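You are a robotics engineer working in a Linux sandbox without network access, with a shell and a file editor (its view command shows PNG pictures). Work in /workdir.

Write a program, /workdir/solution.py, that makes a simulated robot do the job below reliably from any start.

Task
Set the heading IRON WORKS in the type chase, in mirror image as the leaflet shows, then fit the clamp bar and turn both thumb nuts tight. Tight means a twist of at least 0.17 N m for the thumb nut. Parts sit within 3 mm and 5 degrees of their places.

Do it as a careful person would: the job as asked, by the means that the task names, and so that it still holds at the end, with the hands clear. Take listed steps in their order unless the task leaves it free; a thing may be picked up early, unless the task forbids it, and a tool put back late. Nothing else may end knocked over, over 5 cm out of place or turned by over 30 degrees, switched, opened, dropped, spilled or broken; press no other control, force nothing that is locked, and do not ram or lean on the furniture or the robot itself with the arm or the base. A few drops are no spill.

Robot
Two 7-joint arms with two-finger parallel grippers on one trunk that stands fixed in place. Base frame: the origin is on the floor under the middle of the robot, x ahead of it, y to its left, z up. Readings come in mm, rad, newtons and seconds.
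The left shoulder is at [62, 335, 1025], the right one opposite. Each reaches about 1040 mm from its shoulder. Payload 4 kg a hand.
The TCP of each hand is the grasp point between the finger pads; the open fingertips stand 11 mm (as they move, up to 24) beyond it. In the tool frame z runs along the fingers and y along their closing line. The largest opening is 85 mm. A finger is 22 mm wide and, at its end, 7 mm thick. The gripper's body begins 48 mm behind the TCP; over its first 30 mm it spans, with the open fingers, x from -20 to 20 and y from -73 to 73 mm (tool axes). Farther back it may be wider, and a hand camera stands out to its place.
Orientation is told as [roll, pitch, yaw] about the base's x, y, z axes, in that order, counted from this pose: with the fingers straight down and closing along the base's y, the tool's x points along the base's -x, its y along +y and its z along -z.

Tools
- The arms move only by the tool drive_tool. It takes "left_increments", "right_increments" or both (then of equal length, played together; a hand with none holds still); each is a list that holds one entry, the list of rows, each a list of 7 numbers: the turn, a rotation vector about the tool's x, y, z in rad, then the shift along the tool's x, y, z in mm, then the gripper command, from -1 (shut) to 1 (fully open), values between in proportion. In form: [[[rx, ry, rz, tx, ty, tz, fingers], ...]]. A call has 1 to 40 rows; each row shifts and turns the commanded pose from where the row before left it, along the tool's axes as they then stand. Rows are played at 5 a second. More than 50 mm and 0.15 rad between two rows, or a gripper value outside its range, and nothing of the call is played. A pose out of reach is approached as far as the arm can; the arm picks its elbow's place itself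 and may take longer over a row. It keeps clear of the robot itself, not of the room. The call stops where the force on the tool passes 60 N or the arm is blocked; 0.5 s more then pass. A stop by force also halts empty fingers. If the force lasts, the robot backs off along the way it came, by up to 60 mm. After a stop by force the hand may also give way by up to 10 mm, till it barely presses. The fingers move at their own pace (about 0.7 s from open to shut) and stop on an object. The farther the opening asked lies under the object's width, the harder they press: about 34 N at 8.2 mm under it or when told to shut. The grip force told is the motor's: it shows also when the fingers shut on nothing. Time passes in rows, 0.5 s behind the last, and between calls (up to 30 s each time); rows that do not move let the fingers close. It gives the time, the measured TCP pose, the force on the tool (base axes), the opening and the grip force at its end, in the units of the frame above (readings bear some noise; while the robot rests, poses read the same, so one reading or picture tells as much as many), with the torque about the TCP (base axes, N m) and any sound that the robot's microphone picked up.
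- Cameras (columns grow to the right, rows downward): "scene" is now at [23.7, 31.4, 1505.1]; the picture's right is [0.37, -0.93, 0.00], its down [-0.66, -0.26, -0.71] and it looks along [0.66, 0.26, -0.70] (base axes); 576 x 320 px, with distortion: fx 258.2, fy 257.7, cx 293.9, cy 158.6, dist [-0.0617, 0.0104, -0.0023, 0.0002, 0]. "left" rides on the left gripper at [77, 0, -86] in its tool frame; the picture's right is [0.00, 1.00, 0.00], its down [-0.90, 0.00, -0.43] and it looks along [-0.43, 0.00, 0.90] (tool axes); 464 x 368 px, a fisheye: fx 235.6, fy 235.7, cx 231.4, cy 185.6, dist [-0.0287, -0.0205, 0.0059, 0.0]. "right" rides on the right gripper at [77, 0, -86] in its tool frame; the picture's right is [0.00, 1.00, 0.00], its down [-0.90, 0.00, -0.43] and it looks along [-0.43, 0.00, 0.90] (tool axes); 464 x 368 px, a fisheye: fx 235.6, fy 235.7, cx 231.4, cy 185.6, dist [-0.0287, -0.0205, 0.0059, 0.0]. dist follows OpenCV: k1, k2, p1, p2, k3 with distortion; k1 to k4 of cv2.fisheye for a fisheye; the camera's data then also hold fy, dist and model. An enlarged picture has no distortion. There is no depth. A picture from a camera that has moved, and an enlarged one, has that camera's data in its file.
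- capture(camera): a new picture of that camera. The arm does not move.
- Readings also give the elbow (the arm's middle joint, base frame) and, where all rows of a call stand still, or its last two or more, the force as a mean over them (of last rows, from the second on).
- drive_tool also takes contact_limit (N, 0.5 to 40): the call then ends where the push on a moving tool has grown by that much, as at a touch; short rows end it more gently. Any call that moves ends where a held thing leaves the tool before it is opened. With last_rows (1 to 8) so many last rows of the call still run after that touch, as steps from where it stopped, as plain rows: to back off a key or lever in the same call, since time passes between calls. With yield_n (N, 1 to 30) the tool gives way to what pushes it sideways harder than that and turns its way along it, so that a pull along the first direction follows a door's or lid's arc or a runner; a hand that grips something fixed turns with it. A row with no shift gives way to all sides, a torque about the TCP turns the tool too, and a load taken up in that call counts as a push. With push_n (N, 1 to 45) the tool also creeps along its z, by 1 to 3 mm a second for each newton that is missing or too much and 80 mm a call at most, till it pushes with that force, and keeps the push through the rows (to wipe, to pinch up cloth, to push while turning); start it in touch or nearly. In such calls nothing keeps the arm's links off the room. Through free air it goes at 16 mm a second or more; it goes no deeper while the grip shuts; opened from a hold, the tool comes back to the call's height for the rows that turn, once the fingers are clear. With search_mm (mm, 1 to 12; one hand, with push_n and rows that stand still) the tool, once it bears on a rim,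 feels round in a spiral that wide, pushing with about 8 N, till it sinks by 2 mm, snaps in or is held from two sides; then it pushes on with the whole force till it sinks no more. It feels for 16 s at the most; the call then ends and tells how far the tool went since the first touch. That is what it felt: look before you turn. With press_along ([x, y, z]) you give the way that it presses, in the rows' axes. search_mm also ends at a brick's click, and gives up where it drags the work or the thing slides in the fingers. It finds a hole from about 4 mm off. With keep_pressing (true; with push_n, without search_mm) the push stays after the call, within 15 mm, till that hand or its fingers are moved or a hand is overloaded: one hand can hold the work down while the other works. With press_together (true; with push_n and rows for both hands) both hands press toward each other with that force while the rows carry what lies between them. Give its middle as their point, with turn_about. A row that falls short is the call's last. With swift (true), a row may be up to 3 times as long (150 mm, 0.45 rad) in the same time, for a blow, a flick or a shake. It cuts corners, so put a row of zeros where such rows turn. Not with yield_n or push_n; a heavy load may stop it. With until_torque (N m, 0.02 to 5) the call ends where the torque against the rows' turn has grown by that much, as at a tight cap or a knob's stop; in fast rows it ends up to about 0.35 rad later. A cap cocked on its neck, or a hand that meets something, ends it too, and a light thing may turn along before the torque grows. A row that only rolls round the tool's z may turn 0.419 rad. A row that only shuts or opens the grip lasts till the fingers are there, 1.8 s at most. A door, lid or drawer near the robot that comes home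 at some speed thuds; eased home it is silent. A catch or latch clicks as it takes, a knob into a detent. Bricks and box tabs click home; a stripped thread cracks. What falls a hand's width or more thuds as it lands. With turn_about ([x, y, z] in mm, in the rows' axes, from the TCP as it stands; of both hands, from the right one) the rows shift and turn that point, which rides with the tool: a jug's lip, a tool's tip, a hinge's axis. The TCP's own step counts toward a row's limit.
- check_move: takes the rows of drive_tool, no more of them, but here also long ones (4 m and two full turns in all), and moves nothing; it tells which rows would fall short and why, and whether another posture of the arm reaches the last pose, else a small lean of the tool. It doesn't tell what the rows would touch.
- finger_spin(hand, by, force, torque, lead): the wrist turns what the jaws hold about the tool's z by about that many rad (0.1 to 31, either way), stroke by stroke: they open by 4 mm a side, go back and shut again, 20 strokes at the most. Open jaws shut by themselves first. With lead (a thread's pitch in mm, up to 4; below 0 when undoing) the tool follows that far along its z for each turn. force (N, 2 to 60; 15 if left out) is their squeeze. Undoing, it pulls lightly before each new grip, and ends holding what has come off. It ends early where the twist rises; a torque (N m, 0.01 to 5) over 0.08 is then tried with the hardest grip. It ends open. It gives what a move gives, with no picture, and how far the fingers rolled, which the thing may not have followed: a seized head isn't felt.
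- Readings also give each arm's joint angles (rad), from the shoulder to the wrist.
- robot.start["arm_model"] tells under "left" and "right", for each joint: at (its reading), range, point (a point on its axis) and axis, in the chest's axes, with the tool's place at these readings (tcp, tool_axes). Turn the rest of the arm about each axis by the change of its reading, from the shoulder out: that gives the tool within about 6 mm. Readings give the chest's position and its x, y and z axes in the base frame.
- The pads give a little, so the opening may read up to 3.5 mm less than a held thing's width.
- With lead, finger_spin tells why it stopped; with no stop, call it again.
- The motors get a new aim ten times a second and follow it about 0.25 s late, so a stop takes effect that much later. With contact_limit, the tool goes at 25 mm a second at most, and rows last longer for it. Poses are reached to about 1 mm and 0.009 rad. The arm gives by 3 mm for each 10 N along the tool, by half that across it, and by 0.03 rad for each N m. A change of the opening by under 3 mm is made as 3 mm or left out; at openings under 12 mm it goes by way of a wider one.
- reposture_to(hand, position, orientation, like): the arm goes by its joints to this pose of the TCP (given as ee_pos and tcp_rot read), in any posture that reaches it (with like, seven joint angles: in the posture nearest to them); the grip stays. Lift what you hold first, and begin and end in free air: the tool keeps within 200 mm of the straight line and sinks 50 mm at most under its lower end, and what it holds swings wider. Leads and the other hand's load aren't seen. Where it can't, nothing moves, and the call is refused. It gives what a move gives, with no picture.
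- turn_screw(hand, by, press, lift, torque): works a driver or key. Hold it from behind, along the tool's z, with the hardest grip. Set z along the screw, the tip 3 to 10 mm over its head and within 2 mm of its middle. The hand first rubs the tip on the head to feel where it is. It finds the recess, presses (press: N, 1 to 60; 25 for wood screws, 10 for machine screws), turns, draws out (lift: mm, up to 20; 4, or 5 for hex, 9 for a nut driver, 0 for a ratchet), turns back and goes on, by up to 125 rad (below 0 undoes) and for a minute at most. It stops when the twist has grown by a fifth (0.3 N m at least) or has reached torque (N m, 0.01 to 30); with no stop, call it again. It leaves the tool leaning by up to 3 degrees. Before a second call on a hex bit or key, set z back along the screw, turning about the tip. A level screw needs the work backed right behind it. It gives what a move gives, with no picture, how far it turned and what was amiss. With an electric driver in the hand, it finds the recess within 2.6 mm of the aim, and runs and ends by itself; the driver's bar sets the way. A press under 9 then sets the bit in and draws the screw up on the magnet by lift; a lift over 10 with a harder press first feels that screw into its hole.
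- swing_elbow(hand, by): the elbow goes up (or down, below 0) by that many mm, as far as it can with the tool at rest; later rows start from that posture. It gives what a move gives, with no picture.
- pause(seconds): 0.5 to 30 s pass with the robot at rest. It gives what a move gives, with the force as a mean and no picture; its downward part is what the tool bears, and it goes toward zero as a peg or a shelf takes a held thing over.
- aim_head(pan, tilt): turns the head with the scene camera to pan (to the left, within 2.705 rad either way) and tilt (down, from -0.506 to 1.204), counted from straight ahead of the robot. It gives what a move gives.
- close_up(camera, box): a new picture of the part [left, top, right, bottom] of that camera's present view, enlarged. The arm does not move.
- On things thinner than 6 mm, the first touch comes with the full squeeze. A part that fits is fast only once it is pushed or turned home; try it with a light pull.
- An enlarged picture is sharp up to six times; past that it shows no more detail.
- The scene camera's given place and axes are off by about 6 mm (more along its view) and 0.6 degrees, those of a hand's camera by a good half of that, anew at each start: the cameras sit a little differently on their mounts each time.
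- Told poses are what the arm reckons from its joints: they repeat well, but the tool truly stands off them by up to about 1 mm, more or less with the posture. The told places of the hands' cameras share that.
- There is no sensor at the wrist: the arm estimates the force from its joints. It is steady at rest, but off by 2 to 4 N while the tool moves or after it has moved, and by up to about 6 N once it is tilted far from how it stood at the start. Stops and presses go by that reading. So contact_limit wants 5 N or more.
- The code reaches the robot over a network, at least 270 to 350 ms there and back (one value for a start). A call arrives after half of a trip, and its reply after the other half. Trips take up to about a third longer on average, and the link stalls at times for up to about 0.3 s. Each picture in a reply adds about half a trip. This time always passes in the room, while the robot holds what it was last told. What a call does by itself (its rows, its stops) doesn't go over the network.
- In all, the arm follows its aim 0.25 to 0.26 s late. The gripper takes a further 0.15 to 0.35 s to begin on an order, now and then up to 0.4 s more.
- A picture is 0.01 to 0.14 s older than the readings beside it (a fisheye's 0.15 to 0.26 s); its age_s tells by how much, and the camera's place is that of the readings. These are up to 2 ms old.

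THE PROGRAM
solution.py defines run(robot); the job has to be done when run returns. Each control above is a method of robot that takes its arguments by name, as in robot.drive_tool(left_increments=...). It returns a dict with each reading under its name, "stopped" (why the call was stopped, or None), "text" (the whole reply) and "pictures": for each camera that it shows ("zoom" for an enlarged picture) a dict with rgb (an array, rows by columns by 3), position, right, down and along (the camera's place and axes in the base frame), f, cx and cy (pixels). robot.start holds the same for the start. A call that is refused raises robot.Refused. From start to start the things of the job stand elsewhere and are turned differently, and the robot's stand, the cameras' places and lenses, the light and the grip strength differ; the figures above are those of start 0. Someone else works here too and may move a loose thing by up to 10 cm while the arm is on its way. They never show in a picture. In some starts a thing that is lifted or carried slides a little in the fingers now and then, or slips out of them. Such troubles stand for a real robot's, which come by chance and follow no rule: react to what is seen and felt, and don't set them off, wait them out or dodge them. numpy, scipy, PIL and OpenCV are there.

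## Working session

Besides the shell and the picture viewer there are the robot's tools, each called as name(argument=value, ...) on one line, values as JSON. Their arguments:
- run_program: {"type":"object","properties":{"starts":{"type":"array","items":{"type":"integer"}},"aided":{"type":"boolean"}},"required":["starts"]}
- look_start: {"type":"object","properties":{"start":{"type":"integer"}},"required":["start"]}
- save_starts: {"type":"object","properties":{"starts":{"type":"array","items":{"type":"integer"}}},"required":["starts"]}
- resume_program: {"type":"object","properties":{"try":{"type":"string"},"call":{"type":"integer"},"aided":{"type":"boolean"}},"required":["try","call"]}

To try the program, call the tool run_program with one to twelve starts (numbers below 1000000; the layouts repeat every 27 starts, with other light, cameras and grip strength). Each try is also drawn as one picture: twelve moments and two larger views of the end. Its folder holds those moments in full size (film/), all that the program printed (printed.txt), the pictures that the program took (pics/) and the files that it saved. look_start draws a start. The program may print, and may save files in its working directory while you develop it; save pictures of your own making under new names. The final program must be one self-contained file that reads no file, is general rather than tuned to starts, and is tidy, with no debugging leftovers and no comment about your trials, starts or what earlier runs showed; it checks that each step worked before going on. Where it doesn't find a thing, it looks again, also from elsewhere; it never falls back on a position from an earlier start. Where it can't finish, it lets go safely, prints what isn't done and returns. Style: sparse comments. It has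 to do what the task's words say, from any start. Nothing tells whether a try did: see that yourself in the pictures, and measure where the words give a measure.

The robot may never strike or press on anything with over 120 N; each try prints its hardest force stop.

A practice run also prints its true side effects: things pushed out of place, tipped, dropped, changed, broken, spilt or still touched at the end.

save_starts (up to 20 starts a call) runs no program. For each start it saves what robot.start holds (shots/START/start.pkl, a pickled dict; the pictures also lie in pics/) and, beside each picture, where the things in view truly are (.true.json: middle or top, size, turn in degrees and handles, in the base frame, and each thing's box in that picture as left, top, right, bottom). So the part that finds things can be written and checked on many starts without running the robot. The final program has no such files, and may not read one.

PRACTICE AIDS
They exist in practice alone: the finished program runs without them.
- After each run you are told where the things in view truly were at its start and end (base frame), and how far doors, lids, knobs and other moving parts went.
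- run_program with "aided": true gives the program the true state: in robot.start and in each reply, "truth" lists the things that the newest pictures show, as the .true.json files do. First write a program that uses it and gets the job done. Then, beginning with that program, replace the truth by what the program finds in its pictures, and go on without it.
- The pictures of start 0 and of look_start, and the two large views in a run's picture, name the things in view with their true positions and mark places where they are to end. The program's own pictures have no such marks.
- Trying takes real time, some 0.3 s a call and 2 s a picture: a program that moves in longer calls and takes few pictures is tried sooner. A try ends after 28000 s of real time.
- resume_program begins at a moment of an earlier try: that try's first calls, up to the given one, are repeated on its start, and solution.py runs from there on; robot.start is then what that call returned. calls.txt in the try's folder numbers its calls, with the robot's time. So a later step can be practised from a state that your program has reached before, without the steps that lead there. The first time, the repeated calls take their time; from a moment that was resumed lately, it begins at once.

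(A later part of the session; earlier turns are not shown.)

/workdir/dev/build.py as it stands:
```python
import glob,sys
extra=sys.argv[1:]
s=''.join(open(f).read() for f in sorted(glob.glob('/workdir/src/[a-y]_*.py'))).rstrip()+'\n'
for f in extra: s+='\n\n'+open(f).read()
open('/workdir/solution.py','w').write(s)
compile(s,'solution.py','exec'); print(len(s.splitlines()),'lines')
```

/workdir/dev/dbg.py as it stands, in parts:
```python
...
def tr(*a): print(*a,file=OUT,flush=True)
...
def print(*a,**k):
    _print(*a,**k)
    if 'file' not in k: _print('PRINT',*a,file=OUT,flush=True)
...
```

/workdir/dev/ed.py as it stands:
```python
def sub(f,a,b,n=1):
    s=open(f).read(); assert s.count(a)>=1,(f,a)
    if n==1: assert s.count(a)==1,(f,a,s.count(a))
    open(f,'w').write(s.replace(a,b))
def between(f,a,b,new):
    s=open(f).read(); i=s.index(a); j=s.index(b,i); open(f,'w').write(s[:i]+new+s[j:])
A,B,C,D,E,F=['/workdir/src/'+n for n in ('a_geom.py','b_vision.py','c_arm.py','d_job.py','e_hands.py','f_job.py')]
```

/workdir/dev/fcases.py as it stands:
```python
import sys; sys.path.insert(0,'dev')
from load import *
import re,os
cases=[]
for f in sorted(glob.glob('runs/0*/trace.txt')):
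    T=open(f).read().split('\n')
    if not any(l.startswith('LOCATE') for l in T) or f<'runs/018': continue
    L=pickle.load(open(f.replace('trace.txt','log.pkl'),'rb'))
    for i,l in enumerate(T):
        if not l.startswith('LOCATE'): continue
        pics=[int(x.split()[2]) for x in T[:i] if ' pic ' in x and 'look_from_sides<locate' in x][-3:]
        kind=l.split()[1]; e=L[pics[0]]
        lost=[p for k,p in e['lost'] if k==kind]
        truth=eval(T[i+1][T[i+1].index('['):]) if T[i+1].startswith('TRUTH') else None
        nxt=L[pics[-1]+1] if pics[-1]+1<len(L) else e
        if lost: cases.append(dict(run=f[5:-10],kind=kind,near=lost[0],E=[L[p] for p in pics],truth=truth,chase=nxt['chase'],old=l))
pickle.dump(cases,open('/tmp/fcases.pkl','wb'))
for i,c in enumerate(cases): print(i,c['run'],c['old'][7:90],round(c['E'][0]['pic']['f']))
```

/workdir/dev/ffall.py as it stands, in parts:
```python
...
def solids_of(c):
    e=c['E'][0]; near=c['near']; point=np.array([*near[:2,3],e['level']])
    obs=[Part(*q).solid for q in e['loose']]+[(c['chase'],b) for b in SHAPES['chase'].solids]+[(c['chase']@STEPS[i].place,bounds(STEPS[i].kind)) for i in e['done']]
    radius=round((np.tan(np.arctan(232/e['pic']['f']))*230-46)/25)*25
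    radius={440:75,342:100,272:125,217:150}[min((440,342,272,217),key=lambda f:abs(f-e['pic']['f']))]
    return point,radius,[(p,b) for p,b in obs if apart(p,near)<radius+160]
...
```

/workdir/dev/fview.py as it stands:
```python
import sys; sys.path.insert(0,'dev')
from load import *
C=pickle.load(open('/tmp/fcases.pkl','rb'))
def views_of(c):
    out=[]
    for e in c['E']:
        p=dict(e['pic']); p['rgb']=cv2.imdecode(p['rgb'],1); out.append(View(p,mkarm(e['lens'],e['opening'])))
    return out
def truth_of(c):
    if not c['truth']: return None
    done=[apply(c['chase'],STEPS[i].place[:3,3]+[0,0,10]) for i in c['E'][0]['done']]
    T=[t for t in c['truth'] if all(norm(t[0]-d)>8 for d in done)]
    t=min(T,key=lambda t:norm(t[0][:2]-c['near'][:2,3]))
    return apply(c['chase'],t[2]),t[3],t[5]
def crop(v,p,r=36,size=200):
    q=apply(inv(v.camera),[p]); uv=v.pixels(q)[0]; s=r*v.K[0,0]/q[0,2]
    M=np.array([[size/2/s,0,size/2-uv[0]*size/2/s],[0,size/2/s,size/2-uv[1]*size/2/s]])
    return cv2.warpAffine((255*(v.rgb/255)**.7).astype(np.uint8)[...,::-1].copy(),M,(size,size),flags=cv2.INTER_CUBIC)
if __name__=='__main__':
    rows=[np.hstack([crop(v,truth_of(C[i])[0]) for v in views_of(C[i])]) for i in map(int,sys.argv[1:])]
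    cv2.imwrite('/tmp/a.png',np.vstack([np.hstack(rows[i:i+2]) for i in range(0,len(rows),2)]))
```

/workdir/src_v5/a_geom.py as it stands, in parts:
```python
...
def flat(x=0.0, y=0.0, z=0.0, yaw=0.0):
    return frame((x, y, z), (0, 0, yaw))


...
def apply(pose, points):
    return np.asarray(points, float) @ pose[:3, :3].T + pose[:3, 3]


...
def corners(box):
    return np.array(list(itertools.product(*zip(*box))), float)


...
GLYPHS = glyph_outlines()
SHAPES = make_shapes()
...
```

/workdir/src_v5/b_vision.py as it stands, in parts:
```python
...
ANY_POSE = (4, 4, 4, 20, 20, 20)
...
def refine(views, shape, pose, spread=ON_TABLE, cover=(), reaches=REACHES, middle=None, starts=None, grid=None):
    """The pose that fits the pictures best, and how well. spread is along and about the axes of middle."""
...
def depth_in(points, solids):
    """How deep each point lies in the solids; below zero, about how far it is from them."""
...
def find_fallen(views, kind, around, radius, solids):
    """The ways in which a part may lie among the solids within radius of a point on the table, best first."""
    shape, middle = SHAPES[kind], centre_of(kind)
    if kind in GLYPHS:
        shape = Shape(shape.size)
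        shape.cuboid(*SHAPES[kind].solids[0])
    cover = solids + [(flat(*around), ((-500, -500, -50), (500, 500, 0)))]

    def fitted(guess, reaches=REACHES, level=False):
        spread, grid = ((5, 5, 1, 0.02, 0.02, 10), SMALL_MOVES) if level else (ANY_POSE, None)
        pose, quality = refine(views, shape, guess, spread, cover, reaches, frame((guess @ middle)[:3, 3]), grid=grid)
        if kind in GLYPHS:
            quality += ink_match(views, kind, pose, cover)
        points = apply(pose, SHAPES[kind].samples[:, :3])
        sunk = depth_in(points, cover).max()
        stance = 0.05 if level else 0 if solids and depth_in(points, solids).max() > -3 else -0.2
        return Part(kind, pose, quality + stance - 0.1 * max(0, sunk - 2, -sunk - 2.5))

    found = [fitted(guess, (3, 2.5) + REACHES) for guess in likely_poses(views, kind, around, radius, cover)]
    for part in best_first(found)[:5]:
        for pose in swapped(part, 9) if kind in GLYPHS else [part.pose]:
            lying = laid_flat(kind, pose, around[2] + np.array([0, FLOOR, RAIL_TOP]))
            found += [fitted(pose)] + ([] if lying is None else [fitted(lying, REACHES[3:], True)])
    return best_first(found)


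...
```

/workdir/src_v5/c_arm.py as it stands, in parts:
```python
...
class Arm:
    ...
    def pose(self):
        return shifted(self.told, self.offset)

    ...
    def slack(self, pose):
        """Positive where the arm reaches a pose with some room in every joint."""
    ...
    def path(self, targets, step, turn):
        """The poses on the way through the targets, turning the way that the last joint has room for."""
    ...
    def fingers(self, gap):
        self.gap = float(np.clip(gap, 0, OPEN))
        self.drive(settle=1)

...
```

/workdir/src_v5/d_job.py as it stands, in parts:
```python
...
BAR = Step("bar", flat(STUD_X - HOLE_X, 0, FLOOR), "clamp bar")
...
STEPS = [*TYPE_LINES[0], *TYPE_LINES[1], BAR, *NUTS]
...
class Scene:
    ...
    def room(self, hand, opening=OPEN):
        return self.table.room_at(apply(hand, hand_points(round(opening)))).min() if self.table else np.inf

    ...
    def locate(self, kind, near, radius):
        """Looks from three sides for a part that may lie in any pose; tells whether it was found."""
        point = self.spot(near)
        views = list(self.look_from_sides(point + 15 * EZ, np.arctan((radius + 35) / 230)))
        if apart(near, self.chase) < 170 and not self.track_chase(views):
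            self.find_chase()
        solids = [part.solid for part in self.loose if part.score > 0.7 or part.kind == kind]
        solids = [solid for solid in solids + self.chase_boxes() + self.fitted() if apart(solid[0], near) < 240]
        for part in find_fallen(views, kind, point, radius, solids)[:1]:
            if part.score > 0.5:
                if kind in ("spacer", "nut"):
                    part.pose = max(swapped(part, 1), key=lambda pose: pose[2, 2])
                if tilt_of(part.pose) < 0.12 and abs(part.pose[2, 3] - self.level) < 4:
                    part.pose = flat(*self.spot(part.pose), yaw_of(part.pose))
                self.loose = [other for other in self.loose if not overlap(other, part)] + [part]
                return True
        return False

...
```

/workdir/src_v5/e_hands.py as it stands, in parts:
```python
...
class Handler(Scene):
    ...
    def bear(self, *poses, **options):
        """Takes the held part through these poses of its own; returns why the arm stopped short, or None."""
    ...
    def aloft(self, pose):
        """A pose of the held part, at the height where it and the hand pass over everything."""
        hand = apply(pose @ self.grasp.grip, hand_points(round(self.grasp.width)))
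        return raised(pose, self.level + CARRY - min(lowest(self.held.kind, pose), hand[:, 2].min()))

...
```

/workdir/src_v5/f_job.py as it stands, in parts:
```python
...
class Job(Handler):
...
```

```bash
cd /workdir; sed -i "s/f<'runs\/018'/f<'runs\/028'/; s#'/tmp/fcases.pkl'#'/tmp/fcases2.pkl'#" dev/fcases.py; sed -i "s#C=pickle.load(open('/tmp/fcases.pkl','rb'))#C=pickle.load(open('/tmp/fcases.pkl','rb'))+pickle.load(open('/tmp/fcases2.pkl','rb'))#" dev/fview.py; python dev/fcases.py | awk '{$1=$1+45; print}' | cut -c1-130 | head -90
```

```text
45 028_start111 spacer ('spacer', 694.9, 189.2, 764.3, 'up', 0.0, -0.41, 0.91, 'yaw', -83, 'q', 0.8 441
46 028_start111 I ('I', 705.1, 210.9, 763.7, 'up', -0.84, 0.54, -0.03, 'yaw', 3, 'q', 0.81) 440
47 028_start111 I ('I', 572.5, 213.9, 746.4, 'up', 1.0, -0.0, -0.0, 'yaw', -167, 'q', 0.99) 441
48 028_start111 I ('I', 548.1, 217.2, 746.3, 'up', 1.0, -0.0, -0.0, 'yaw', 49, 'q', 0.95) 729
49 028_start111 I ('I', 542.2, 211.7, 746.4, 'up', 1.0, 0.0, -0.0, 'yaw', 85, 'q', 0.97) 729
50 028_start111 R ('R', 742.2, 213.8, 766.4, 'up', 0.93, -0.29, -0.23, 'yaw', -176, 'q', 0.83) 440
51 028_start111 R ('R', 572.3, 211.3, 750.8, 'up', -1.0, -0.0, 0.0, 'yaw', -176, 'q', 0.84) 441
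52 028_start111 O False 441
53 028_start111 O False 426
54 028_start111 O False 441
55 028_start111 O False 441
56 028_start111 O ('O', 721.8, 133.6, 761.0, 'up', -0.53, 0.52, 0.67, 'yaw', -33, 'q', 1.0) 440
57 028_start111 N ('N', 723.6, 309.1, 759.9, 'up', -0.01, -0.03, 1.0, 'yaw', -103, 'q', 1.1) 441
58 028_start111 spacer ('spacer', 702.0, 204.8, 765.2, 'up', -0.01, 0.5, 0.87, 'yaw', -91, 'q', 0.6 440
59 028_start111 W ('W', 695.9, 227.2, 760.3, 'up', -0.0, -0.0, 1.0, 'yaw', -90, 'q', 1.01) 440
60 028_start111 O ('O', 729.7, 127.1, 757.0, 'up', 0.0, -0.9, -0.43, 'yaw', 125, 'q', 0.66) 441
61 028_start111 O ('O', 737.7, 130.8, 754.9, 'up', 0.0, -1.0, -0.0, 'yaw', 125, 'q', 0.8) 441
62 028_start111 O ('O', 545.1, 318.1, 755.2, 'up', 0.0, -1.0, -0.0, 'yaw', 96, 'q', 0.82) 441
63 028_start111 O False 440
64 028_start111 O False 440
65 028_start111 O False 441
66 028_start111 O ('O', 610.1, 285.1, 752.6, 'up', 0.0, 0.0, -1.0, 'yaw', -150, 'q', 0.8) 441
67 028_start111 O ('O', 572.3, 315.6, 754.8, 'up', -0.0, -1.0, 0.0, 'yaw', -25, 'q', 0.81) 441
68 028_start111 R ('R', 626.5, 286.7, 751.1, 'up', 1.0, 0.0, 0.0, 'yaw', -3, 'q', 0.91) 440
69 028_start111 K False 729
70 028_start111 S ('S', 692.3, 361.4, 749.8, 'up', 1.0, 0.0, -0.0, 'yaw', -88, 'q', 0.89) 441
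71 028_start111 S ('S', 752.4, 409.3, 752.6, 'up', -0.0, 0.0, -1.0, 'yaw', -53, 'q', 0.93) 441
72 028_start111 S ('S', 693.0, 467.5, 749.7, 'up', -1.0, -0.0, 0.0, 'yaw', 22, 'q', 0.96) 441
73 028_start111 bar ('bar', 643.9, 9.8, 745.4, 'up', 0.0, 0.0, 1.0, 'yaw', 158, 'q', 0.88) 729
74 028_start111 nut ('nut', 740.5, 323.6, 771.3, 'up', 0.63, -0.14, 0.76, 'yaw', -1, 'q', 0.81) 441
75 028_start111 nut ('nut', 701.8, 262.5, 779.0, 'up', -0.01, -0.0, 1.0, 'yaw', 45, 'q', 0.82) 441
76 028_start119 I ('I', 683.3, 307.1, 765.1, 'up', 0.01, 0.54, 0.84, 'yaw', -78, 'q', 0.9) 440
77 028_start119 R ('R', 639.5, 267.0, 761.1, 'up', 1.0, -0.0, -0.0, 'yaw', 40, 'q', 0.79) 441
78 028_start119 R ('R', 534.9, 221.5, 752.1, 'up', -0.0, -0.0, -1.0, 'yaw', 101, 'q', 0.87) 441
79 028_start119 O ('O', 679.9, 280.3, 764.6, 'up', -0.0, -0.44, 0.9, 'yaw', -78, 'q', 0.94) 440
80 028_start119 N ('N', 648.0, 237.5, 770.6, 'up', 0.68, 0.19, 0.71, 'yaw', 93, 'q', 0.88) 441
81 028_start119 spacer ('spacer', 706.6, 175.2, 758.3, 'up', 0.0, 0.0, 1.0, 'yaw', 103, 'q', 0.87) 441
82 028_start119 W ('W', 675.8, 313.4, 764.2, 'up', -0.01, -0.39, 0.92, 'yaw', 104, 'q', 0.87) 440
83 028_start119 R ('R', 535.1, 221.7, 754.2, 'up', 0.0, -1.0, 0.0, 'yaw', -18, 'q', 0.86) 441
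84 028_start119 K ('K', 692.2, 232.8, 766.2, 'up', -0.91, 0.42, 0.02, 'yaw', 17, 'q', 0.91) 441
85 028_start119 K ('K', 533.6, 192.4, 751.1, 'up', -1.0, 0.0, 0.0, 'yaw', -34, 'q', 0.85) 441
86 028_start119 S ('S', 700.9, 211.2, 760.2, 'up', -0.97, 0.04, 0.22, 'yaw', -97, 'q', 0.84) 440
87 028_start119 S ('S', 611.3, 436.4, 748.9, 'up', -1.0, -0.0, 0.0, 'yaw', -117, 'q', 0.91) 441
88 028_start119 nut ('nut', 644.1, 183.1, 770.8, 'up', 0.66, 0.02, 0.75, 'yaw', -45, 'q', 0.84) 441
89 028_start119 nut ('nut', 723.2, 132.0, 745.7, 'up', 0.0, 0.0, 1.0, 'yaw', 135, 'q', 0.88) 729
90 028_start124 O ('O', 712.8, 219.3, 760.0, 'up', -0.0, 0.0, 1.0, 'yaw', -98, 'q', 1.02) 441
91 028_start124 N ('N', 718.2, 260.8, 764.3, 'up', -1.0, -0.0, -0.0, 'yaw', -60, 'q', 1.01) 441
92 028_start124 N ('N', 697.0, 429.9, 753.7, 'up', -1.0, 0.0, 0.0, 'yaw', 140, 'q', 1.06) 441
93 028_start124 spacer ('spacer', 725.8, 294.4, 759.1, 'up', 0.0, -0.0, 1.0, 'yaw', 69, 'q', 0.95) 441
94 028_start124 R ('R', 668.4, 229.7, 760.4, 'up', 0.0, -0.0, 1.0, 'yaw', -97, 'q', 1.07) 440
95 028_start124 S False 440
96 028_start124 S False 441
97 028_start124 S ('S', 679.5, 369.0, 752.5, 'up', -0.0, 0.0, -1.0, 'yaw', -77, 'q', 0.92) 441
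98 028_start124 S ('S', 548.3, 309.7, 754.8, 'up', -0.0, -1.0, 0.0, 'yaw', 8, 'q', 0.94) 440
99 028_start124 bar ('bar', 693.1, 254.5, 777.0, 'up', 0.0, -0.0, 1.0, 'yaw', -103, 'q', 0.72) 441
100 028_start124 nut ('nut', 677.3, 258.6, 778.8, 'up', 0.0, -0.0, 1.0, 'yaw', 165, 'q', 0.7) 441
101 028_start127 spacer ('spacer', 586.3, 191.8, 763.6, 'up', -0.01, 0.4, 0.92, 'yaw', 29, 'q', 0.67 441
102 028_start127 I ('I', 632.7, 261.0, 758.5, 'up', -0.95, -0.04, 0.31, 'yaw', 101, 'q', 0.74) 441
103 028_start127 I ('I', 527.5, 326.1, 746.5, 'up', 1.0, -0.0, -0.0, 'yaw', 58, 'q', 0.74) 729
104 028_start127 R ('R', 645.5, 219.3, 762.0, 'up', -1.0, 0.0, -0.0, 'yaw', -167, 'q', 0.71) 441
105 028_start127 R ('R', 527.1, 327.6, 752.7, 'up', 0.0, -0.0, -1.0, 'yaw', -154, 'q', 0.86) 441
106 028_start127 O ('O', 645.1, 216.7, 766.7, 'up', 0.94, -0.33, -0.04, 'yaw', -59, 'q', 0.84) 440
107 028_start127 O ('O', 586.6, 72.2, 752.7, 'up', -1.0, 0.0, 0.0, 'yaw', 113, 'q', 0.72) 441
108 028_start127 N ('N', 690.8, 241.6, 760.1, 'up', -0.0, -0.0, 1.0, 'yaw', 26, 'q', 0.82) 441
109 028_start127 spacer ('spacer', 700.9, 238.3, 759.7, 'up', 0.0, 0.0, 1.0, 'yaw', -136, 'q', 0.75) 441
110 028_start127 W ('W', 581.4, 238.2, 760.9, 'up', 0.02, -0.07, 1.0, 'yaw', -154, 'q', 0.82) 440
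111 028_start127 O ('O', 647.8, 117.7, 752.7, 'up', -1.0, -0.0, 0.0, 'yaw', -110, 'q', 0.7) 441
112 028_start127 O False 441
113 028_start127 O False 441
114 028_start127 O False 441
115 028_start127 O ('O', 562.9, 138.0, 752.8, 'up', 1.0, 0.0, -0.0, 'yaw', -103, 'q', 0.55) 440
116 028_start127 O ('O', 678.2, 418.4, 752.5, 'up', -1.0, -0.0, 0.0, 'yaw', -125, 'q', 0.74) 441
117 028_start127 R ('R', 662.4, 419.0, 754.8, 'up', -0.0, 1.0, 0.0, 'yaw', 0, 'q', 0.71) 440
118 028_start127 R ('R', 649.5, 271.0, 763.4, 'up', 0.04, 0.04, -1.0, 'yaw', -154, 'q', 0.6) 441
119 028_start127 R ('R', 663.0, 417.9, 752.7, 'up', 0.0, 0.0, -1.0, 'yaw', -154, 'q', 0.86) 444
120 028_start127 R ('R', 663.3, 417.1, 754.8, 'up', -0.0, -1.0, 0.0, 'yaw', 26, 'q', 0.78) 441
121 028_start127 K False 440
122 028_start127 K False 440
123 028_start127 K False 441
124 028_start127 K ('K', 582.6, 189.0, 772.3, 'up', -1.0, -0.0, -0.0, 'yaw', 61, 'q', 0.51) 441
125 028_start127 K False 441
126 028_start127 K ('K', 675.3, 148.8, 751.6, 'up', -1.0, 0.0, -0.0, 'yaw', 172, 'q', 0.79) 441
127 028_start127 K ('K', 739.3, 119.3, 751.5, 'up', -1.0, -0.0, 0.0, 'yaw', 160, 'q', 0.82) 440
128 028_start127 S ('S', 699.9, 280.9, 762.5, 'up', -1.0, -0.0, 0.01, 'yaw', 52, 'q', 0.75) 441
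129 028_start127 S ('S', 617.3, 388.3, 752.7, 'up', 0.0, -0.0, -1.0, 'yaw', 82, 'q', 0.79) 443
130 028_start127 S ('S', 617.7, 388.2, 749.8, 'up', 1.0, -0.0, 0.0, 'yaw', -49, 'q', 0.81) 441
131 028_start127 bar False 440
132 028_start127 bar False 431
133 028_start127 bar False 441
134 028_start127 bar False 441
```

```bash
cd /workdir; SHOW=1 timeout 500 python dev/ffall.py 131 2>&1 | cut -c1-200; python - <<'E'
import sys; sys.path.insert(0,'dev')
from fview import *
V=views_of(C[131]); im=np.hstack([(255*(v.rgb/255)**.7).astype(np.uint8)[...,::-1] for v in V[:1]]+[cv2.resize((255*(v.rgb/255)**.7).astype(np.uint8)[...,::-1],V[0].rgb.shape[1::-1]) for v in V[1:]])
a=cv2.imread('/tmp/a.png'); w=max(a.shape[1],im.shape[1]); cv2.imwrite('/tmp/a.png',np.vstack([np.pad(x,((0,0),(0,w-x.shape[1]),(0,0))) for x in (im,a)]))
E
```

```text
131 bar 75 q 0.33 up [ 0.   -0.36  0.93] tilt 21 true (21, array([-1.1,  1.4, -0.7])) next (0.32, 43) 69s [array(None, dtype=object), array(None, dtype=object)]
```

View /tmp/a.png

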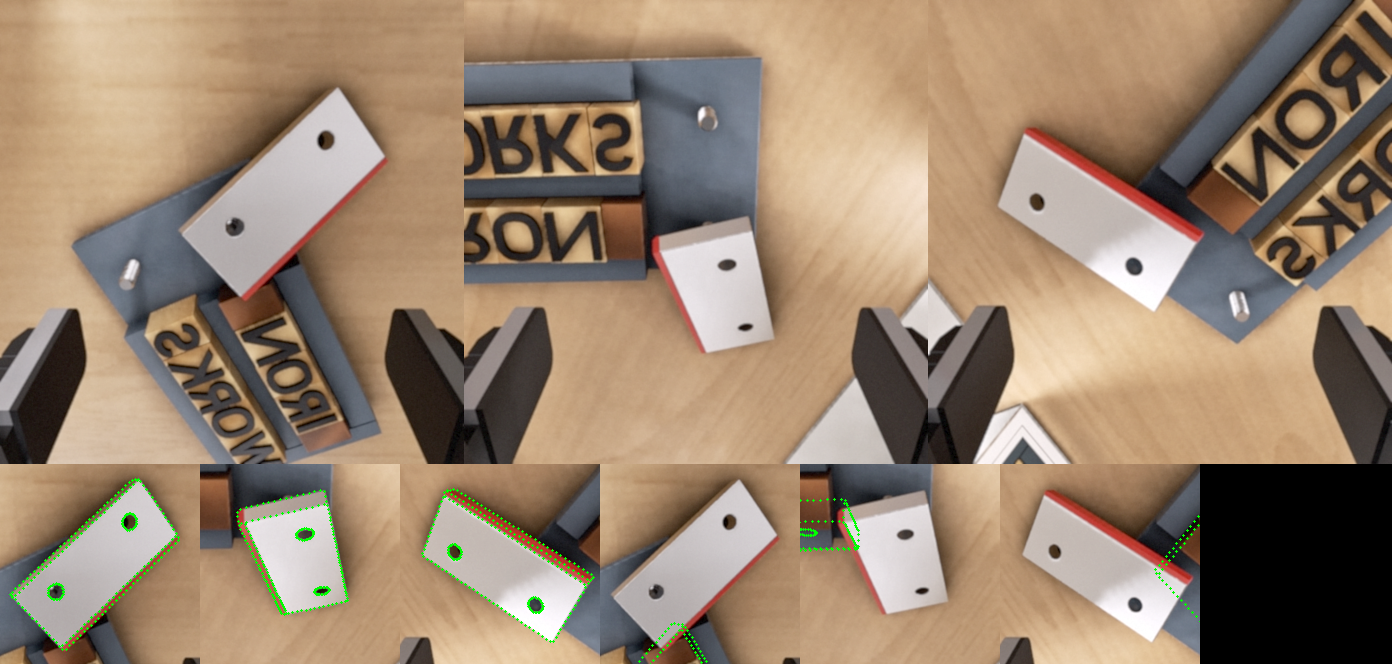

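```bash
cd /workdir; cat > /tmp/t.py <<'E'
import sys; sys.path.insert(0,'dev'); sys.argv=sys.argv[:1]
from ffall import *
for i in (131,17,99):
    c=C[i]; V=views_of(c); point,radius,solids=solids_of(c)
    f=f'/tmp/lp{i}.pkl'
    if os.path.exists(f): G['likely_poses']=lambda *a:pickle.load(open(f,'rb'))
    else: G['likely_poses']=_lp
    p=find_fallen(V,'bar',point,radius,solids)[0]
    cover = solids + [(flat(*point), ((-500, -500, -50), (500, 500, 0)))]
    pts=apply(p.pose,SHAPES['bar'].samples[:,:3])
    print(i,p.score,'sunk',depth_in(pts,cover).max(),'solids',depth_in(pts,solids).max(),'corners',depth_in(np.vstack([apply(q,corners(b)) for q,b in solids]),[p.solid]).max())
    for v in V: print('  q',refine([v],SHAPES['bar'],p.pose,(.01,)*6,cover,(.6,))[1], refine([v],SHAPES['bar'],p.pose,ANY_POSE,cover)[1])
E
python /tmp/t.py
```

```text
131 0.333536926162505 sunk 0.8343880315640035 solids -5.995263916796489 corners 1.5054992499100308
  q 0.5573533343559748 0.6301421680414987
  q 0.4681274900398406 0.6155378486055777
  q 0.5223454708946682 0.5903375984582686
17 0.7602540344927404 sunk 0.49149398177612547 solids 0.49149398177612547 corners 4.182161735668387
  q 0.7682926829268293 0.7517482517482518
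  q 0.8004305418096067 0.8079411799579748
  q 0.6306532663316583 0.785Traceback (most recent call last):
  File "/tmp/t.py", line 7, in <module>
    else: G['likely_poses']=_lp
                            ^^^
NameError: name '_lp' is not defined
```

```bash
cd /workdir; python - <<'E'
import sys; sys.path.insert(0,'dev')
from ed import *
sub(B,"""    cover = solids + [(flat(*around), ((-500, -500, -50), (500, 500, 0)))]

""","""    cover = solids + [(flat(*around), ((-500, -500, -50), (500, 500, 0)))]
    peaks = np.array([apply(pose, corners(box)) for pose, box in solids])

""")
sub(B,"""        stance = 0.05 if level else 0 if solids and depth_in(points, solids).max() > -3 else -0.2
""","""        propped = solids and max(depth_in(points, solids).max(), depth_in(peaks, [(pose, shape.box)]).max()) > -3
        stance = 0.05 if level else 0 if propped else -0.2
""")
sub(D,"if part.score > 0.5:\n","if part.score > (0.5 if kind in GLYPHS else 0.45):\n")
E
(timeout 500 python dev/ffall.py 131 99 17 0 74 75 88 100 > /tmp/o1 2>&1 & timeout 500 python dev/ffall.py 45 58 81 93 101 109 124 121 > /tmp/o2 2>&1; wait); cat /tmp/o1 /tmp/o2 | cut -c1-130
cat > dev/bardrop.py <<'E'
STEPS[:] = [BAR]
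_n=[0]; _c0=Job.carry
def _c1(self,pose):
    if sys._getframe(1).f_code.co_name=='fit' and _n[0]<3:
        _n[0]+=1; rng=np.random.default_rng(int(abs(self.chase[0,3]*1000))%100000+_n[0]); arm=self.grasp.arm; part=self.held
        for _ in range(30):
            p=pose@flat(rng.uniform(-30,60),rng.uniform(-60,60),0,rng.normal()*.5)
            if arm.slack(self.aloft(p)@self.grasp.grip)>0 and self.room(self.aloft(p)@self.grasp.grip)>5: break
        _c0(self,p); tr('DROP'); g=arm.gap; arm.fingers(self.grasp.width+3); arm.fingers(g); self.bear(settle=1)
    _c0(self,pose)
Job.carry=_c1
E
python dev/build.py dev/dbg.py dev/bardrop.py
```

```text
131 bar 75 q 0.53 up [ 0.   -0.36  0.93] tilt 21 true (21, array([-1.1,  1.4, -0.7])) next (0.32, 43) 11s [array(None, dtype=objec
99 bar 75 q 0.72 up [ 0. -0.  1.] tilt 0 true (0, array([ 1.1,  0.5, -1. ])) next (0.31, 22) 60s [array(None, dtype=object), array
17 bar 75 q 0.76 up [-0.57 -0.    0.82] tilt 35 true (35, array([-2.4,  0.8, -0.7])) next (0.58, 20) 9s [array(None, dtype=object)
0 nut 75 q 0.69 up [0.69 0.01 0.73] tilt 43 true None next (0.53, 92) 5s [array(None, dtype=object), array(None, dtype=object)]
74 nut 75 q 0.81 up [ 0.63 -0.14  0.76] tilt 40 true (41, array([-1.6,  0.6, -0.7])) next (0.53, 88) 7s [array(None, dtype=object)
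75 nut 75 q 0.82 up [-0.01 -0.    1.  ] tilt 0 true (0, array([-2.2,  1.5, -0.1])) next (0.71, 1) 7s [array(None, dtype=object), a
88 nut 75 q 0.84 up [0.66 0.02 0.75] tilt 41 true (40, array([-0.9,  0.2, -1.2])) next (0.45, 65) 6s [array(None, dtype=object), a
100 nut 75 q 0.70 up [ 0. -0.  1.] tilt 0 true (0, array([ 1.3,  0.6, -0.2])) next (0.49, 9) 6s [array(None, dtype=object), array(
45 spacer 75 q 0.86 up [ 0.    0.41 -0.91] tilt 156 true (24, array([-2.2,  1.2, -0.7])) next (0.86, 24) 14s [array(None, dtype=ob
58 spacer 75 q 0.63 up [0.87 0.5  0.01] tilt 89 true (30, array([-2.1,  0.8, -0.8])) next (0.62, 29) 12s [array(None, dtype=object
81 spacer 75 q 0.87 up [0. 0. 1.] tilt 0 true (0, array([-1.4,  0.2, -0.7])) next (0.87, 180) 13s [array(None, dtype=object), arra
93 spacer 75 q 0.95 up [ 0.  0. -1.] tilt 180 true (180, array([1.8, 0.4, 0.1])) next (0.95, 0) 12s [array(None, dtype=object), ar
101 spacer 75 q 0.67 up [-0.01  0.4   0.92] tilt 23 true (24, array([-0.7,  0.9, -1.4])) next (0.66, 157) 11s [array(None, dtype=o
109 spacer 75 q 0.75 up [ 0. -0. -1.] tilt 180 true (90, array([-0.1,  1.3, -0.3])) next (0.75, 0) 14s [array(None, dtype=object),
124 K 75 q 0.37 up [-0.05  1.    0.02] tilt 89 true (90, array([-65.9,  62.5,  35.5])) next (0.3, 89) 22s [array(None, dtype=objec
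121 K 75 q 0.12 up [-0.95  0.09 -0.3 ] tilt 107 true (90, array([-69.6,  48.2,  37.6])) next (0.09, 69) 22s [array(None, dtype=obj
2143 lines
```

run_program(starts=[124,119,127,111,129,132], aided=true)

```text
start 124: the program ran to its end; ended at 1386 s after 322 calls; force stops 0; side effects: none; picture: runs/029_start124/film.png
truly, at the start (base frame, mm): type chase middle [691.0, 238.0, 755.0], turned -97.0 degrees; spacing block middle [551.0, -27.0, 749.0], turned 157.0 degrees; letter i block middle [627.0, 546.0, 752.0], turned -137.0 degrees; letter r block middle [813.0, 311.0, 752.0], turned 97.0 degrees; letter o block middle [556.0, 127.0, 752.0], turned -84.0 degrees; letter n block middle [604.0, 466.0, 752.0], turned 151.0 degrees; spacing block middle [733.0, 484.0, 749.0], turned -158.0 degrees; letter w block middle [572.0, 226.0, 752.0], turned 107.0 degrees; letter o block middle [669.0, 394.0, 752.0], turned -22.0 degrees; letter r block middle [760.0, 397.0, 752.0], turned -32.0 degrees; letter k block middle [583.0, 295.0, 752.0], turned 28.0 degrees; letter s block middle [536.0, 475.0, 752.0], turned -15.0 degrees; clamp bar middle [580.0, -152.0, 745.0], turned 167.0 degrees; thumb nut middle [633.0, 89.0, 746.0], turned -20.0 degrees; thumb nut middle [694.0, -33.0, 746.0], turned -128.0 degrees; letter e block middle [690.0, 560.0, 752.0], turned -90.0 degrees
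truly, at the end (base frame, mm): type chase middle [691.0, 238.0, 755.0], turned -97.0 degrees; spacing block middle [551.0, -27.0, 749.0], turned 157.0 degrees; letter i block middle [627.0, 546.0, 752.0], turned -137.0 degrees; letter r block middle [827.0, 309.0, 752.0], turned 72.0 degrees; letter o block middle [556.0, 127.0, 752.0], turned -84.0 degrees; letter n block middle [604.0, 466.0, 752.0], turned 151.0 degrees; spacing block middle [733.0, 484.0, 749.0], turned -158.0 degrees; letter w block middle [572.0, 226.0, 752.0], turned 107.0 degrees; letter o block middle [669.0, 394.0, 752.0], turned -22.0 degrees; letter r block middle [766.0, 404.0, 752.0], turned -39.0 degrees; letter k block middle [583.0, 295.0, 752.0], turned 28.0 degrees; letter s block middle [536.0, 475.0, 752.0], turned -15.0 degrees; clamp bar middle [700.0, 304.0, 755.0], turned -97.0 degrees; thumb nut middle [633.0, 89.0, 746.0], turned -20.0 degrees; thumb nut middle [694.0, -33.0, 746.0], turned -128.0 degrees; chalk pack middle [670.0, -515.0, 750.0], turned 0.0 degrees
clamp bar: it slipped out of the fingers; trying again
clamp bar: it slipped out of the fingers; trying again
clamp bar: it slipped out of the fingers; trying again
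All is set and tight.

start 119: the program ran to its end; ended at 520 s after 166 calls; force stops 0; side effects: none; picture: runs/029_start119/film.png
truly, at the start (base frame, mm): type chase middle [666.0, 256.0, 755.0], turned 102.0 degrees; spacing block middle [795.0, 129.0, 749.0], turned 52.0 degrees; letter i block middle [809.0, 380.0, 752.0], turned 84.0 degrees; letter r block middle [640.0, 606.0, 752.0], turned -70.0 degrees; letter o block middle [782.0, 237.0, 752.0], turned 151.0 degrees; letter n block middle [636.0, 513.0, 752.0], turned -85.0 degrees; spacing block middle [590.0, 621.0, 749.0], turned -165.0 degrees; letter w block middle [776.0, -87.0, 752.0], turned 81.0 degrees; letter o block middle [732.0, 428.0, 752.0], turned 67.0 degrees; letter r block middle [547.0, 477.0, 752.0], turned 83.0 degrees; letter k block middle [552.0, 101.0, 752.0], turned -43.0 degrees; letter s block middle [723.0, 482.0, 752.0], turned 73.0 degrees; clamp bar middle [642.0, 4.0, 745.0], turned 14.0 degrees; thumb nut middle [649.0, -115.0, 746.0], turned 60.0 degrees; thumb nut middle [553.0, 34.0, 746.0], turned 128.0 degrees; letter e block middle [690.0, 560.0, 752.0], turned -90.0 degrees
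truly, at the end (base frame, mm): type chase middle [666.0, 256.0, 755.0], turned 102.0 degrees; spacing block middle [795.0, 129.0, 749.0], turned 52.0 degrees; letter i block middle [809.0, 380.0, 752.0], turned 84.0 degrees; letter r block middle [640.0, 606.0, 752.0], turned -70.0 degrees; letter o block middle [782.0, 237.0, 752.0], turned 151.0 degrees; letter n block middle [636.0, 513.0, 752.0], turned -85.0 degrees; spacing block middle [590.0, 621.0, 749.0], turned -165.0 degrees; letter w block middle [776.0, -87.0, 752.0], turned 81.0 degrees; letter o block middle [732.0, 428.0, 752.0], turned 67.0 degrees; letter r block middle [547.0, 477.0, 752.0], turned 83.0 degrees; letter k block middle [552.0, 101.0, 752.0], turned -43.0 degrees; letter s block middle [723.0, 482.0, 752.0], turned 73.0 degrees; clamp bar middle [680.0, 192.0, 755.0], turned 102.0 degrees; thumb nut middle [649.0, -115.0, 746.0], turned 60.0 degrees; thumb nut middle [553.0, 34.0, 746.0], turned 128.0 degrees; chalk pack middle [670.0, -515.0, 750.0], turned 0.0 degrees
clamp bar: it slipped out of the fingers; trying again
clamp bar: it slipped out of the fingers; trying again
clamp bar: it slipped out of the fingers; trying again
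All is set and tight.

start 127: the program ran to its end; ended at 507 s after 171 calls; force stops 0; side effects: none; picture: runs/029_start127/film.png
truly, at the start (base frame, mm): type chase middle [643.0, 242.0, 755.0], turned -154.0 degrees; spacing block middle [661.0, 63.0, 749.0], turned -75.0 degrees; letter i block middle [716.0, 408.0, 752.0], turned -33.0 degrees; letter r block middle [637.0, 383.0, 752.0], turned -90.0 degrees; letter o block middle [571.0, 115.0, 752.0], turned 77.0 degrees; letter n block middle [635.0, 541.0, 752.0], turned 98.0 degrees; spacing block middle [738.0, 506.0, 749.0], turned -38.0 degrees; letter w block middle [648.0, -47.0, 752.0], turned -13.0 degrees; letter o block middle [718.0, 456.0, 752.0], turned -74.0 degrees; letter r block middle [668.0, 660.0, 752.0], turned 138.0 degrees; letter k block middle [721.0, 98.0, 752.0], turned 18.0 degrees; letter s block middle [562.0, 412.0, 752.0], turned 84.0 degrees; clamp bar middle [771.0, 1.0, 745.0], turned 117.0 degrees; thumb nut middle [772.0, -110.0, 746.0], turned -71.0 degrees; thumb nut middle [661.0, 3.0, 746.0], turned 18.0 degrees; letter e block middle [690.0, 610.0, 752.0], turned -90.0 degrees
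truly, at the end (base frame, mm): type chase middle [643.0, 242.0, 755.0], turned -154.0 degrees; spacing block middle [661.0, 63.0, 749.0], turned -75.0 degrees; letter i block middle [716.0, 408.0, 752.0], turned -33.0 degrees; letter r block middle [637.0, 383.0, 752.0], turned -90.0 degrees; letter o block middle [571.0, 115.0, 752.0], turned 77.0 degrees; letter n block middle [635.0, 541.0, 752.0], turned 98.0 degrees; spacing block middle [738.0, 506.0, 749.0], turned -38.0 degrees; letter w block middle [648.0, -47.0, 752.0], turned -13.0 degrees; letter o block middle [718.0, 456.0, 752.0], turned -74.0 degrees; letter r block middle [668.0, 660.0, 752.0], turned 138.0 degrees; letter k block middle [721.0, 98.0, 752.0], turned 18.0 degrees; letter s block middle [562.0, 412.0, 752.0], turned 84.0 degrees; clamp bar middle [703.0, 270.0, 755.0], turned -153.0 degrees; thumb nut middle [772.0, -110.0, 746.0], turned -71.0 degrees; thumb nut middle [661.0, 3.0, 746.0], turned 18.0 degrees; chalk pack middle [670.0, -465.0, 750.0], turned 0.0 degrees
clamp bar: it slipped out of the fingers; trying again
clamp bar: it slipped out of the fingers; trying again
clamp bar: it slipped out of the fingers; trying again
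All is set and tight.

start 111: the program ran to its end; ended at 451 s after 152 calls; force stops 0; side effects: none; picture: runs/029_start111/film.png
truly, at the start (base frame, mm): type chase middle [720.0, 246.0, 755.0], turned -90.0 degrees; spacing block middle [625.0, 349.0, 749.0], turned 125.0 degrees; letter i block middle [715.0, 402.0, 752.0], turned 106.0 degrees; letter r block middle [679.0, 447.0, 752.0], turned 83.0 degrees; letter o block middle [556.0, -5.0, 752.0], turned 124.0 degrees; letter n block middle [677.0, 611.0, 752.0], turned -66.0 degrees; spacing block middle [818.0, 415.0, 749.0], turned -98.0 degrees; letter w block middle [821.0, 231.0, 752.0], turned 66.0 degrees; letter o block middle [552.0, 317.0, 752.0], turned 20.0 degrees; letter r block middle [564.0, 375.0, 752.0], turned 111.0 degrees; letter k block middle [746.0, 101.0, 752.0], turned 61.0 degrees; letter s block middle [754.0, 455.0, 752.0], turned -6.0 degrees; clamp bar middle [662.0, -6.0, 745.0], turned 152.0 degrees; thumb nut middle [637.0, 100.0, 746.0], turned 39.0 degrees; thumb nut middle [671.0, -183.0, 746.0], turned -166.0 degrees; letter e block middle [690.0, 560.0, 752.0], turned -90.0 degrees
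truly, at the end (base frame, mm): type chase middle [720.0, 246.0, 755.0], turned -90.0 degrees; spacing block middle [625.0, 349.0, 749.0], turned 125.0 degrees; letter i block middle [715.0, 402.0, 752.0], turned 106.0 degrees; letter r block middle [679.0, 447.0, 752.0], turned 83.0 degrees; letter o block middle [556.0, -5.0, 752.0], turned 124.0 degrees; letter n block middle [677.0, 611.0, 752.0], turned -66.0 degrees; spacing block middle [818.0, 415.0, 749.0], turned -98.0 degrees; letter w block middle [821.0, 231.0, 752.0], turned 66.0 degrees; letter o block middle [552.0, 317.0, 752.0], turned 20.0 degrees; letter r block middle [564.0, 375.0, 752.0], turned 111.0 degrees; letter k block middle [746.0, 101.0, 752.0], turned 61.0 degrees; letter s block middle [754.0, 455.0, 752.0], turned -6.0 degrees; clamp bar middle [720.0, 312.0, 755.0], turned -90.0 degrees; thumb nut middle [637.0, 100.0, 746.0], turned 39.0 degrees; thumb nut middle [671.0, -183.0, 746.0], turned -166.0 degrees; chalk pack middle [670.0, -515.0, 750.0], turned 0.0 degrees
clamp bar: it slipped out of the fingers; trying again
clamp bar: it slipped out of the fingers; trying again
clamp bar: it slipped out of the fingers; trying again
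All is set and tight.

start 129: the program did not end by itself; ended at 132 s after 43 calls; force stops 0; side effects: none; picture: runs/029_start129/film.png
truly, at the start (base frame, mm): type chase middle [707.0, 264.0, 755.0], turned -81.0 degrees; spacing block middle [533.0, 324.0, 749.0], turned 57.0 degrees; letter i block middle [603.0, 330.0, 752.0], turned -28.0 degrees; letter r block middle [570.0, 233.0, 752.0], turned 66.0 degrees; letter o block middle [543.0, 86.0, 752.0], turned -167.0 degrees; letter n block middle [815.0, 193.0, 752.0], turned 156.0 degrees; spacing block middle [730.0, 412.0, 749.0], turned 152.0 degrees; letter w block middle [655.0, -128.0, 752.0], turned 139.0 degrees; letter o block middle [767.0, 492.0, 752.0], turned -85.0 degrees; letter r block middle [574.0, 499.0, 752.0], turned -180.0 degrees; letter k block middle [564.0, -56.0, 752.0], turned 35.0 degrees; letter s block middle [573.0, 429.0, 752.0], turned -5.0 degrees; clamp bar middle [717.0, 57.0, 745.0], turned 118.0 degrees; thumb nut middle [611.0, 78.0, 746.0], turned 127.0 degrees; thumb nut middle [791.0, 129.0, 746.0], turned 91.0 degrees; letter e block middle [690.0, 560.0, 752.0], turned -90.0 degrees
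truly, at the end (base frame, mm): type chase middle [707.0, 264.0, 755.0], turned -81.0 degrees; spacing block middle [533.0, 324.0, 749.0], turned 57.0 degrees; letter i block middle [602.0, 330.0, 752.0], turned -28.0 degrees; letter r block middle [570.0, 233.0, 752.0], turned 66.0 degrees; letter o block middle [543.0, 86.0, 752.0], turned -167.0 degrees; letter n block middle [815.0, 193.0, 752.0], turned 156.0 degrees; spacing block middle [730.0, 412.0, 749.0], turned 152.0 degrees; letter w block middle [655.0, -128.0, 752.0], turned 139.0 degrees; letter o block middle [767.0, 492.0, 752.0], turned -85.0 degrees; letter r block middle [574.0, 499.0, 752.0], turned -180.0 degrees; letter k block middle [564.0, -56.0, 752.0], turned 35.0 degrees; letter s block middle [573.0, 429.0, 752.0], turned -5.0 degrees; clamp bar middle [655.0, 318.0, 768.0], turned -78.0 degrees; thumb nut middle [611.0, 78.0, 746.0], turned 127.0 degrees; thumb nut middle [791.0, 129.0, 746.0], turned 91.0 degrees; letter e block middle [690.0, 560.0, 752.0], turned -90.0 degrees
clamp bar: it slipped out of the fingers; trying again

start 132: the program ran to its end; ended at 460 s after 166 calls; force stops 0; side effects: none; picture: runs/029_start132/film.png
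truly, at the start (base frame, mm): type chase middle [702.0, 200.0, 755.0], turned 91.0 degrees; spacing block middle [579.0, -14.0, 749.0], turned 10.0 degrees; letter i block middle [585.0, 300.0, 752.0], turned 113.0 degrees; letter r block middle [771.0, 345.0, 752.0], turned -127.0 degrees; letter o block middle [637.0, 44.0, 752.0], turned 15.0 degrees; letter n block middle [678.0, 419.0, 752.0], turned -166.0 degrees; spacing block middle [829.0, 387.0, 749.0], turned -2.0 degrees; letter w block middle [556.0, -78.0, 752.0], turned 77.0 degrees; letter o block middle [636.0, 480.0, 752.0], turned 26.0 degrees; letter r block middle [611.0, 248.0, 752.0], turned 81.0 degrees; letter k block middle [816.0, 18.0, 752.0], turned -51.0 degrees; letter s block middle [550.0, 473.0, 752.0], turned -145.0 degrees; clamp bar middle [706.0, -201.0, 745.0], turned -85.0 degrees; thumb nut middle [587.0, 50.0, 746.0], turned -29.0 degrees; thumb nut middle [673.0, -99.0, 746.0], turned 10.0 degrees; letter e block middle [690.0, 560.0, 752.0], turned -90.0 degrees
truly, at the end (base frame, mm): type chase middle [702.0, 200.0, 755.0], turned 91.0 degrees; spacing block middle [579.0, -14.0, 749.0], turned 10.0 degrees; letter i block middle [585.0, 300.0, 752.0], turned 113.0 degrees; letter r block middle [771.0, 345.0, 752.0], turned -127.0 degrees; letter o block middle [637.0, 43.0, 752.0], turned 13.0 degrees; letter n block middle [678.0, 419.0, 752.0], turned -166.0 degrees; spacing block middle [829.0, 387.0, 749.0], turned -2.0 degrees; letter w block middle [556.0, -78.0, 752.0], turned 77.0 degrees; letter o block middle [636.0, 480.0, 752.0], turned 26.0 degrees; letter r block middle [611.0, 248.0, 752.0], turned 81.0 degrees; letter k block middle [816.0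, 18.0, 752.0], turned -51.0 degrees; letter s block middle [550.0, 473.0, 752.0], turned -145.0 degrees; clamp bar middle [703.0, 133.0, 755.0], turned 91.0 degrees; thumb nut middle [587.0, 50.0, 746.0], turned -29.0 degrees; thumb nut middle [673.0, -99.0, 746.0], turned 10.0 degrees; chalk pack middle [670.0, -515.0, 750.0], turned 0.0 degrees
clamp bar: it slipped out of the fingers; trying again
clamp bar: it slipped out of the fingers; trying again
clamp bar: it slipped out of the fingers; trying again
All is set and tight.
```

```bash
cd /workdir; ls runs/029_start129; cat runs/029_start129/printed.txt; tail -n 15 runs/029_start129/trace.txt | cut -c1-220; tail -n 5 runs/029_start129/calls.txt | cut -c1-200; echo; grep -v " pic \| l t \| r t \|^CHASE\|^HOLD" runs/029_start124/trace.txt | cut -c1-200 | head -70
```

```text
calls.txt
film
film.png
pics
printed.txt
solution.py
trace.txt
clamp bar: it slipped out of the fingers; trying again
LOSE ('bar', 663.9, 329.4, 790.8, 'up', -0.0, -0.0, 1.0, 'yaw', -69, 'q', 0.75)
32 fingers<_c1 l t 99.8 [665.3, 330.7, 813.1] F [-0.2, -0.6, 1.2] op 50.4 q7 -0.4 
33 rise<_c1 l t 101.0 [665.3, 330.7, 855.1] F [0.5, 1.2, -0.3] op 50.4 q7 -0.4 
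PRINT clamp bar: it slipped out of the fingers; trying again
34 go<face<seek<find_lost l t 103.3 [630.4, 337.6, 929.0] F [0.4, 0.6, 2.7] op 85.2 q7 -0.2 
35 pic 12 seek<find_lost<put_right
36 go<face<seek<find_lost l t 111.8 [590.8, 382.6, 909.8] F [1.2, 0.2, 2.2] op 85.2 q7 -1.0 
37 pic 13 seek<find_lost<put_right
38 go<face<look_from_sides<locate l t 119.1 [684.4, 332.7, 876.4] F [1.6, -0.3, -0.7] op 85.2 q7 -0.2 
39 pic 14 look_from_sides<locate<seek<find_lost
40 go<face<look_from_sides<locate l t 123.9 [651.6, 349.0, 876.5] F [0.5, 0.7, -0.3] op 85.2 q7 -1.9 
41 pic 15 look_from_sides<locate<seek<find_lost
42 go<face<look_from_sides<locate l t 131.5 [656.4, 309.2, 875.9] F [1.0, -0.2, 1.0] op 85.2 q7 1.5 
43 pic 16 look_from_sides<locate<seek<find_lost
CHASE True [708.68 263.66 740.38] -80.4
39 119.5 s close_up
40 123.9 s drive_tool
41 124.2 s close_up
42 131.5 s drive_tool
43 131.9 s close_up

SURVEY level 740.44 lens [0.79 2.21 4.16 0.17 0.05 0.02] [('O', 671, 394, 0.92), ('spacer', 734, 484, 0.92), ('spacer', 553, -25, 0.91), ('nut', 696, -33, 0.89), ('I', 628, 546, 0.88), ('K', 584, 296,
RECHECK True ('bar', 581.9, -151.6, 745.4, 'up', 0.0, 0.0, 1.0, 'yaw', 167, 'q', 0.8) left 12.0
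DROP
LOSE ('bar', 712.8, 291.4, 791.4, 'up', -0.0, 0.0, 1.0, 'yaw', -58, 'q', 0.8)
PRINT clamp bar: it slipped out of the fingers; trying again
LOCATE bar ('bar', 709.2, 293.2, 769.6, 'up', 0.15, 0.23, 0.96, 'yaw', -68, 'q', 0.75)
SEEK [('bar', 709.2, 293.2, 769.6, 'up', 0.15, 0.23, 0.96, 'yaw', -68, 'q', 0.75)]
RECHECK True ('bar', 709.5, 293.2, 769.7, 'up', 0.15, 0.23, 0.96, 'yaw', -68, 'q', 0.75) left 12.0
RECHECK True ('bar', 563.0, 384.4, 745.4, 'up', 0.0, 0.0, 1.0, 'yaw', -37, 'q', 0.82) left 12.0
DROP
LOSE ('bar', 741.0, 303.8, 790.0, 'up', -0.0, -0.0, 1.0, 'yaw', -104, 'q', 0.82)
PRINT clamp bar: it slipped out of the fingers; trying again
LOCATE bar False
LOCATE bar False
LOCATE bar False
LOCATE bar False
LOCATE bar False
SEEK [('bar', 773.9, 350.9, 745.4, 'up', -0.0, 0.0, 1.0, 'yaw', -126, 'q', 0.83)]
RECHECK False ('bar', 773.9, 350.9, 745.4, 'up', -0.0, 0.0, 1.0, 'yaw', -126, 'q', 0.83) left 12.0
LOCATE bar False
LOCATE bar False
LOCATE bar False
LOCATE bar False
SEEK [('bar', 774.0, 350.9, 745.4, 'up', -0.0, 0.0, 1.0, 'yaw', -126, 'q', 0.84)]
RECHECK False ('bar', 774.0, 350.9, 745.4, 'up', -0.0, 0.0, 1.0, 'yaw', -126, 'q', 0.84) left 12.0
LOCATE bar False
LOCATE bar False
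LOCATE bar False
LOCATE bar False
SEEK [('bar', 774.2, 350.7, 745.4, 'up', -0.0, 0.0, 1.0, 'yaw', -126, 'q', 0.86)]
RECHECK False ('bar', 774.2, 350.7, 745.4, 'up', -0.0, 0.0, 1.0, 'yaw', -126, 'q', 0.86) left 12.0
LOCATE bar False
LOCATE bar False
LOCATE bar False
LOCATE bar False
SEEK [('bar', 774.0, 350.7, 745.4, 'up', -0.0, 0.0, 1.0, 'yaw', -126, 'q', 0.86)]
RECHECK True ('bar', 775.2, 350.2, 745.4, 'up', -0.0, 0.0, 1.0, 'yaw', -126, 'q', 0.8) left 12.0
RECHECK True ('bar', 563.0, 384.2, 745.4, 'up', -0.0, 0.0, 1.0, 'yaw', -156, 'q', 0.78) left 12.0
DROP
LOSE ('bar', 644.0, 302.6, 790.1, 'up', -0.0, 0.0, 1.0, 'yaw', -101, 'q', 0.78)
PRINT clamp bar: it slipped out of the fingers; trying again
LOCATE bar ('bar', 642.2, 301.1, 770.7, 'up', -0.24, -0.04, 0.97, 'yaw', -102, 'q', 0.81)
SEEK [('bar', 642.2, 301.1, 770.7, 'up', -0.24, -0.04, 0.97, 'yaw', -102, 'q', 0.81)]
RECHECK True ('bar', 642.7, 301.4, 770.8, 'up', -0.24, -0.04, 0.97, 'yaw', -102, 'q', 0.81) left 12.0
RECHECK True ('bar', 591.7, 383.3, 745.4, 'up', -0.0, 0.0, 1.0, 'yaw', -132, 'q', 0.8) left 12.0
MEASURE clamp bar () (array([ 0.19,  0.46, -0.07]), 1.0, 'q', 0.86)
MEASURE clamp bar () (array([ 0.15,  0.05, -0.2 ]), 0.9, 'q', 0.63)
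PRINT All is set and tight.
real 2526 cpu 1324
```

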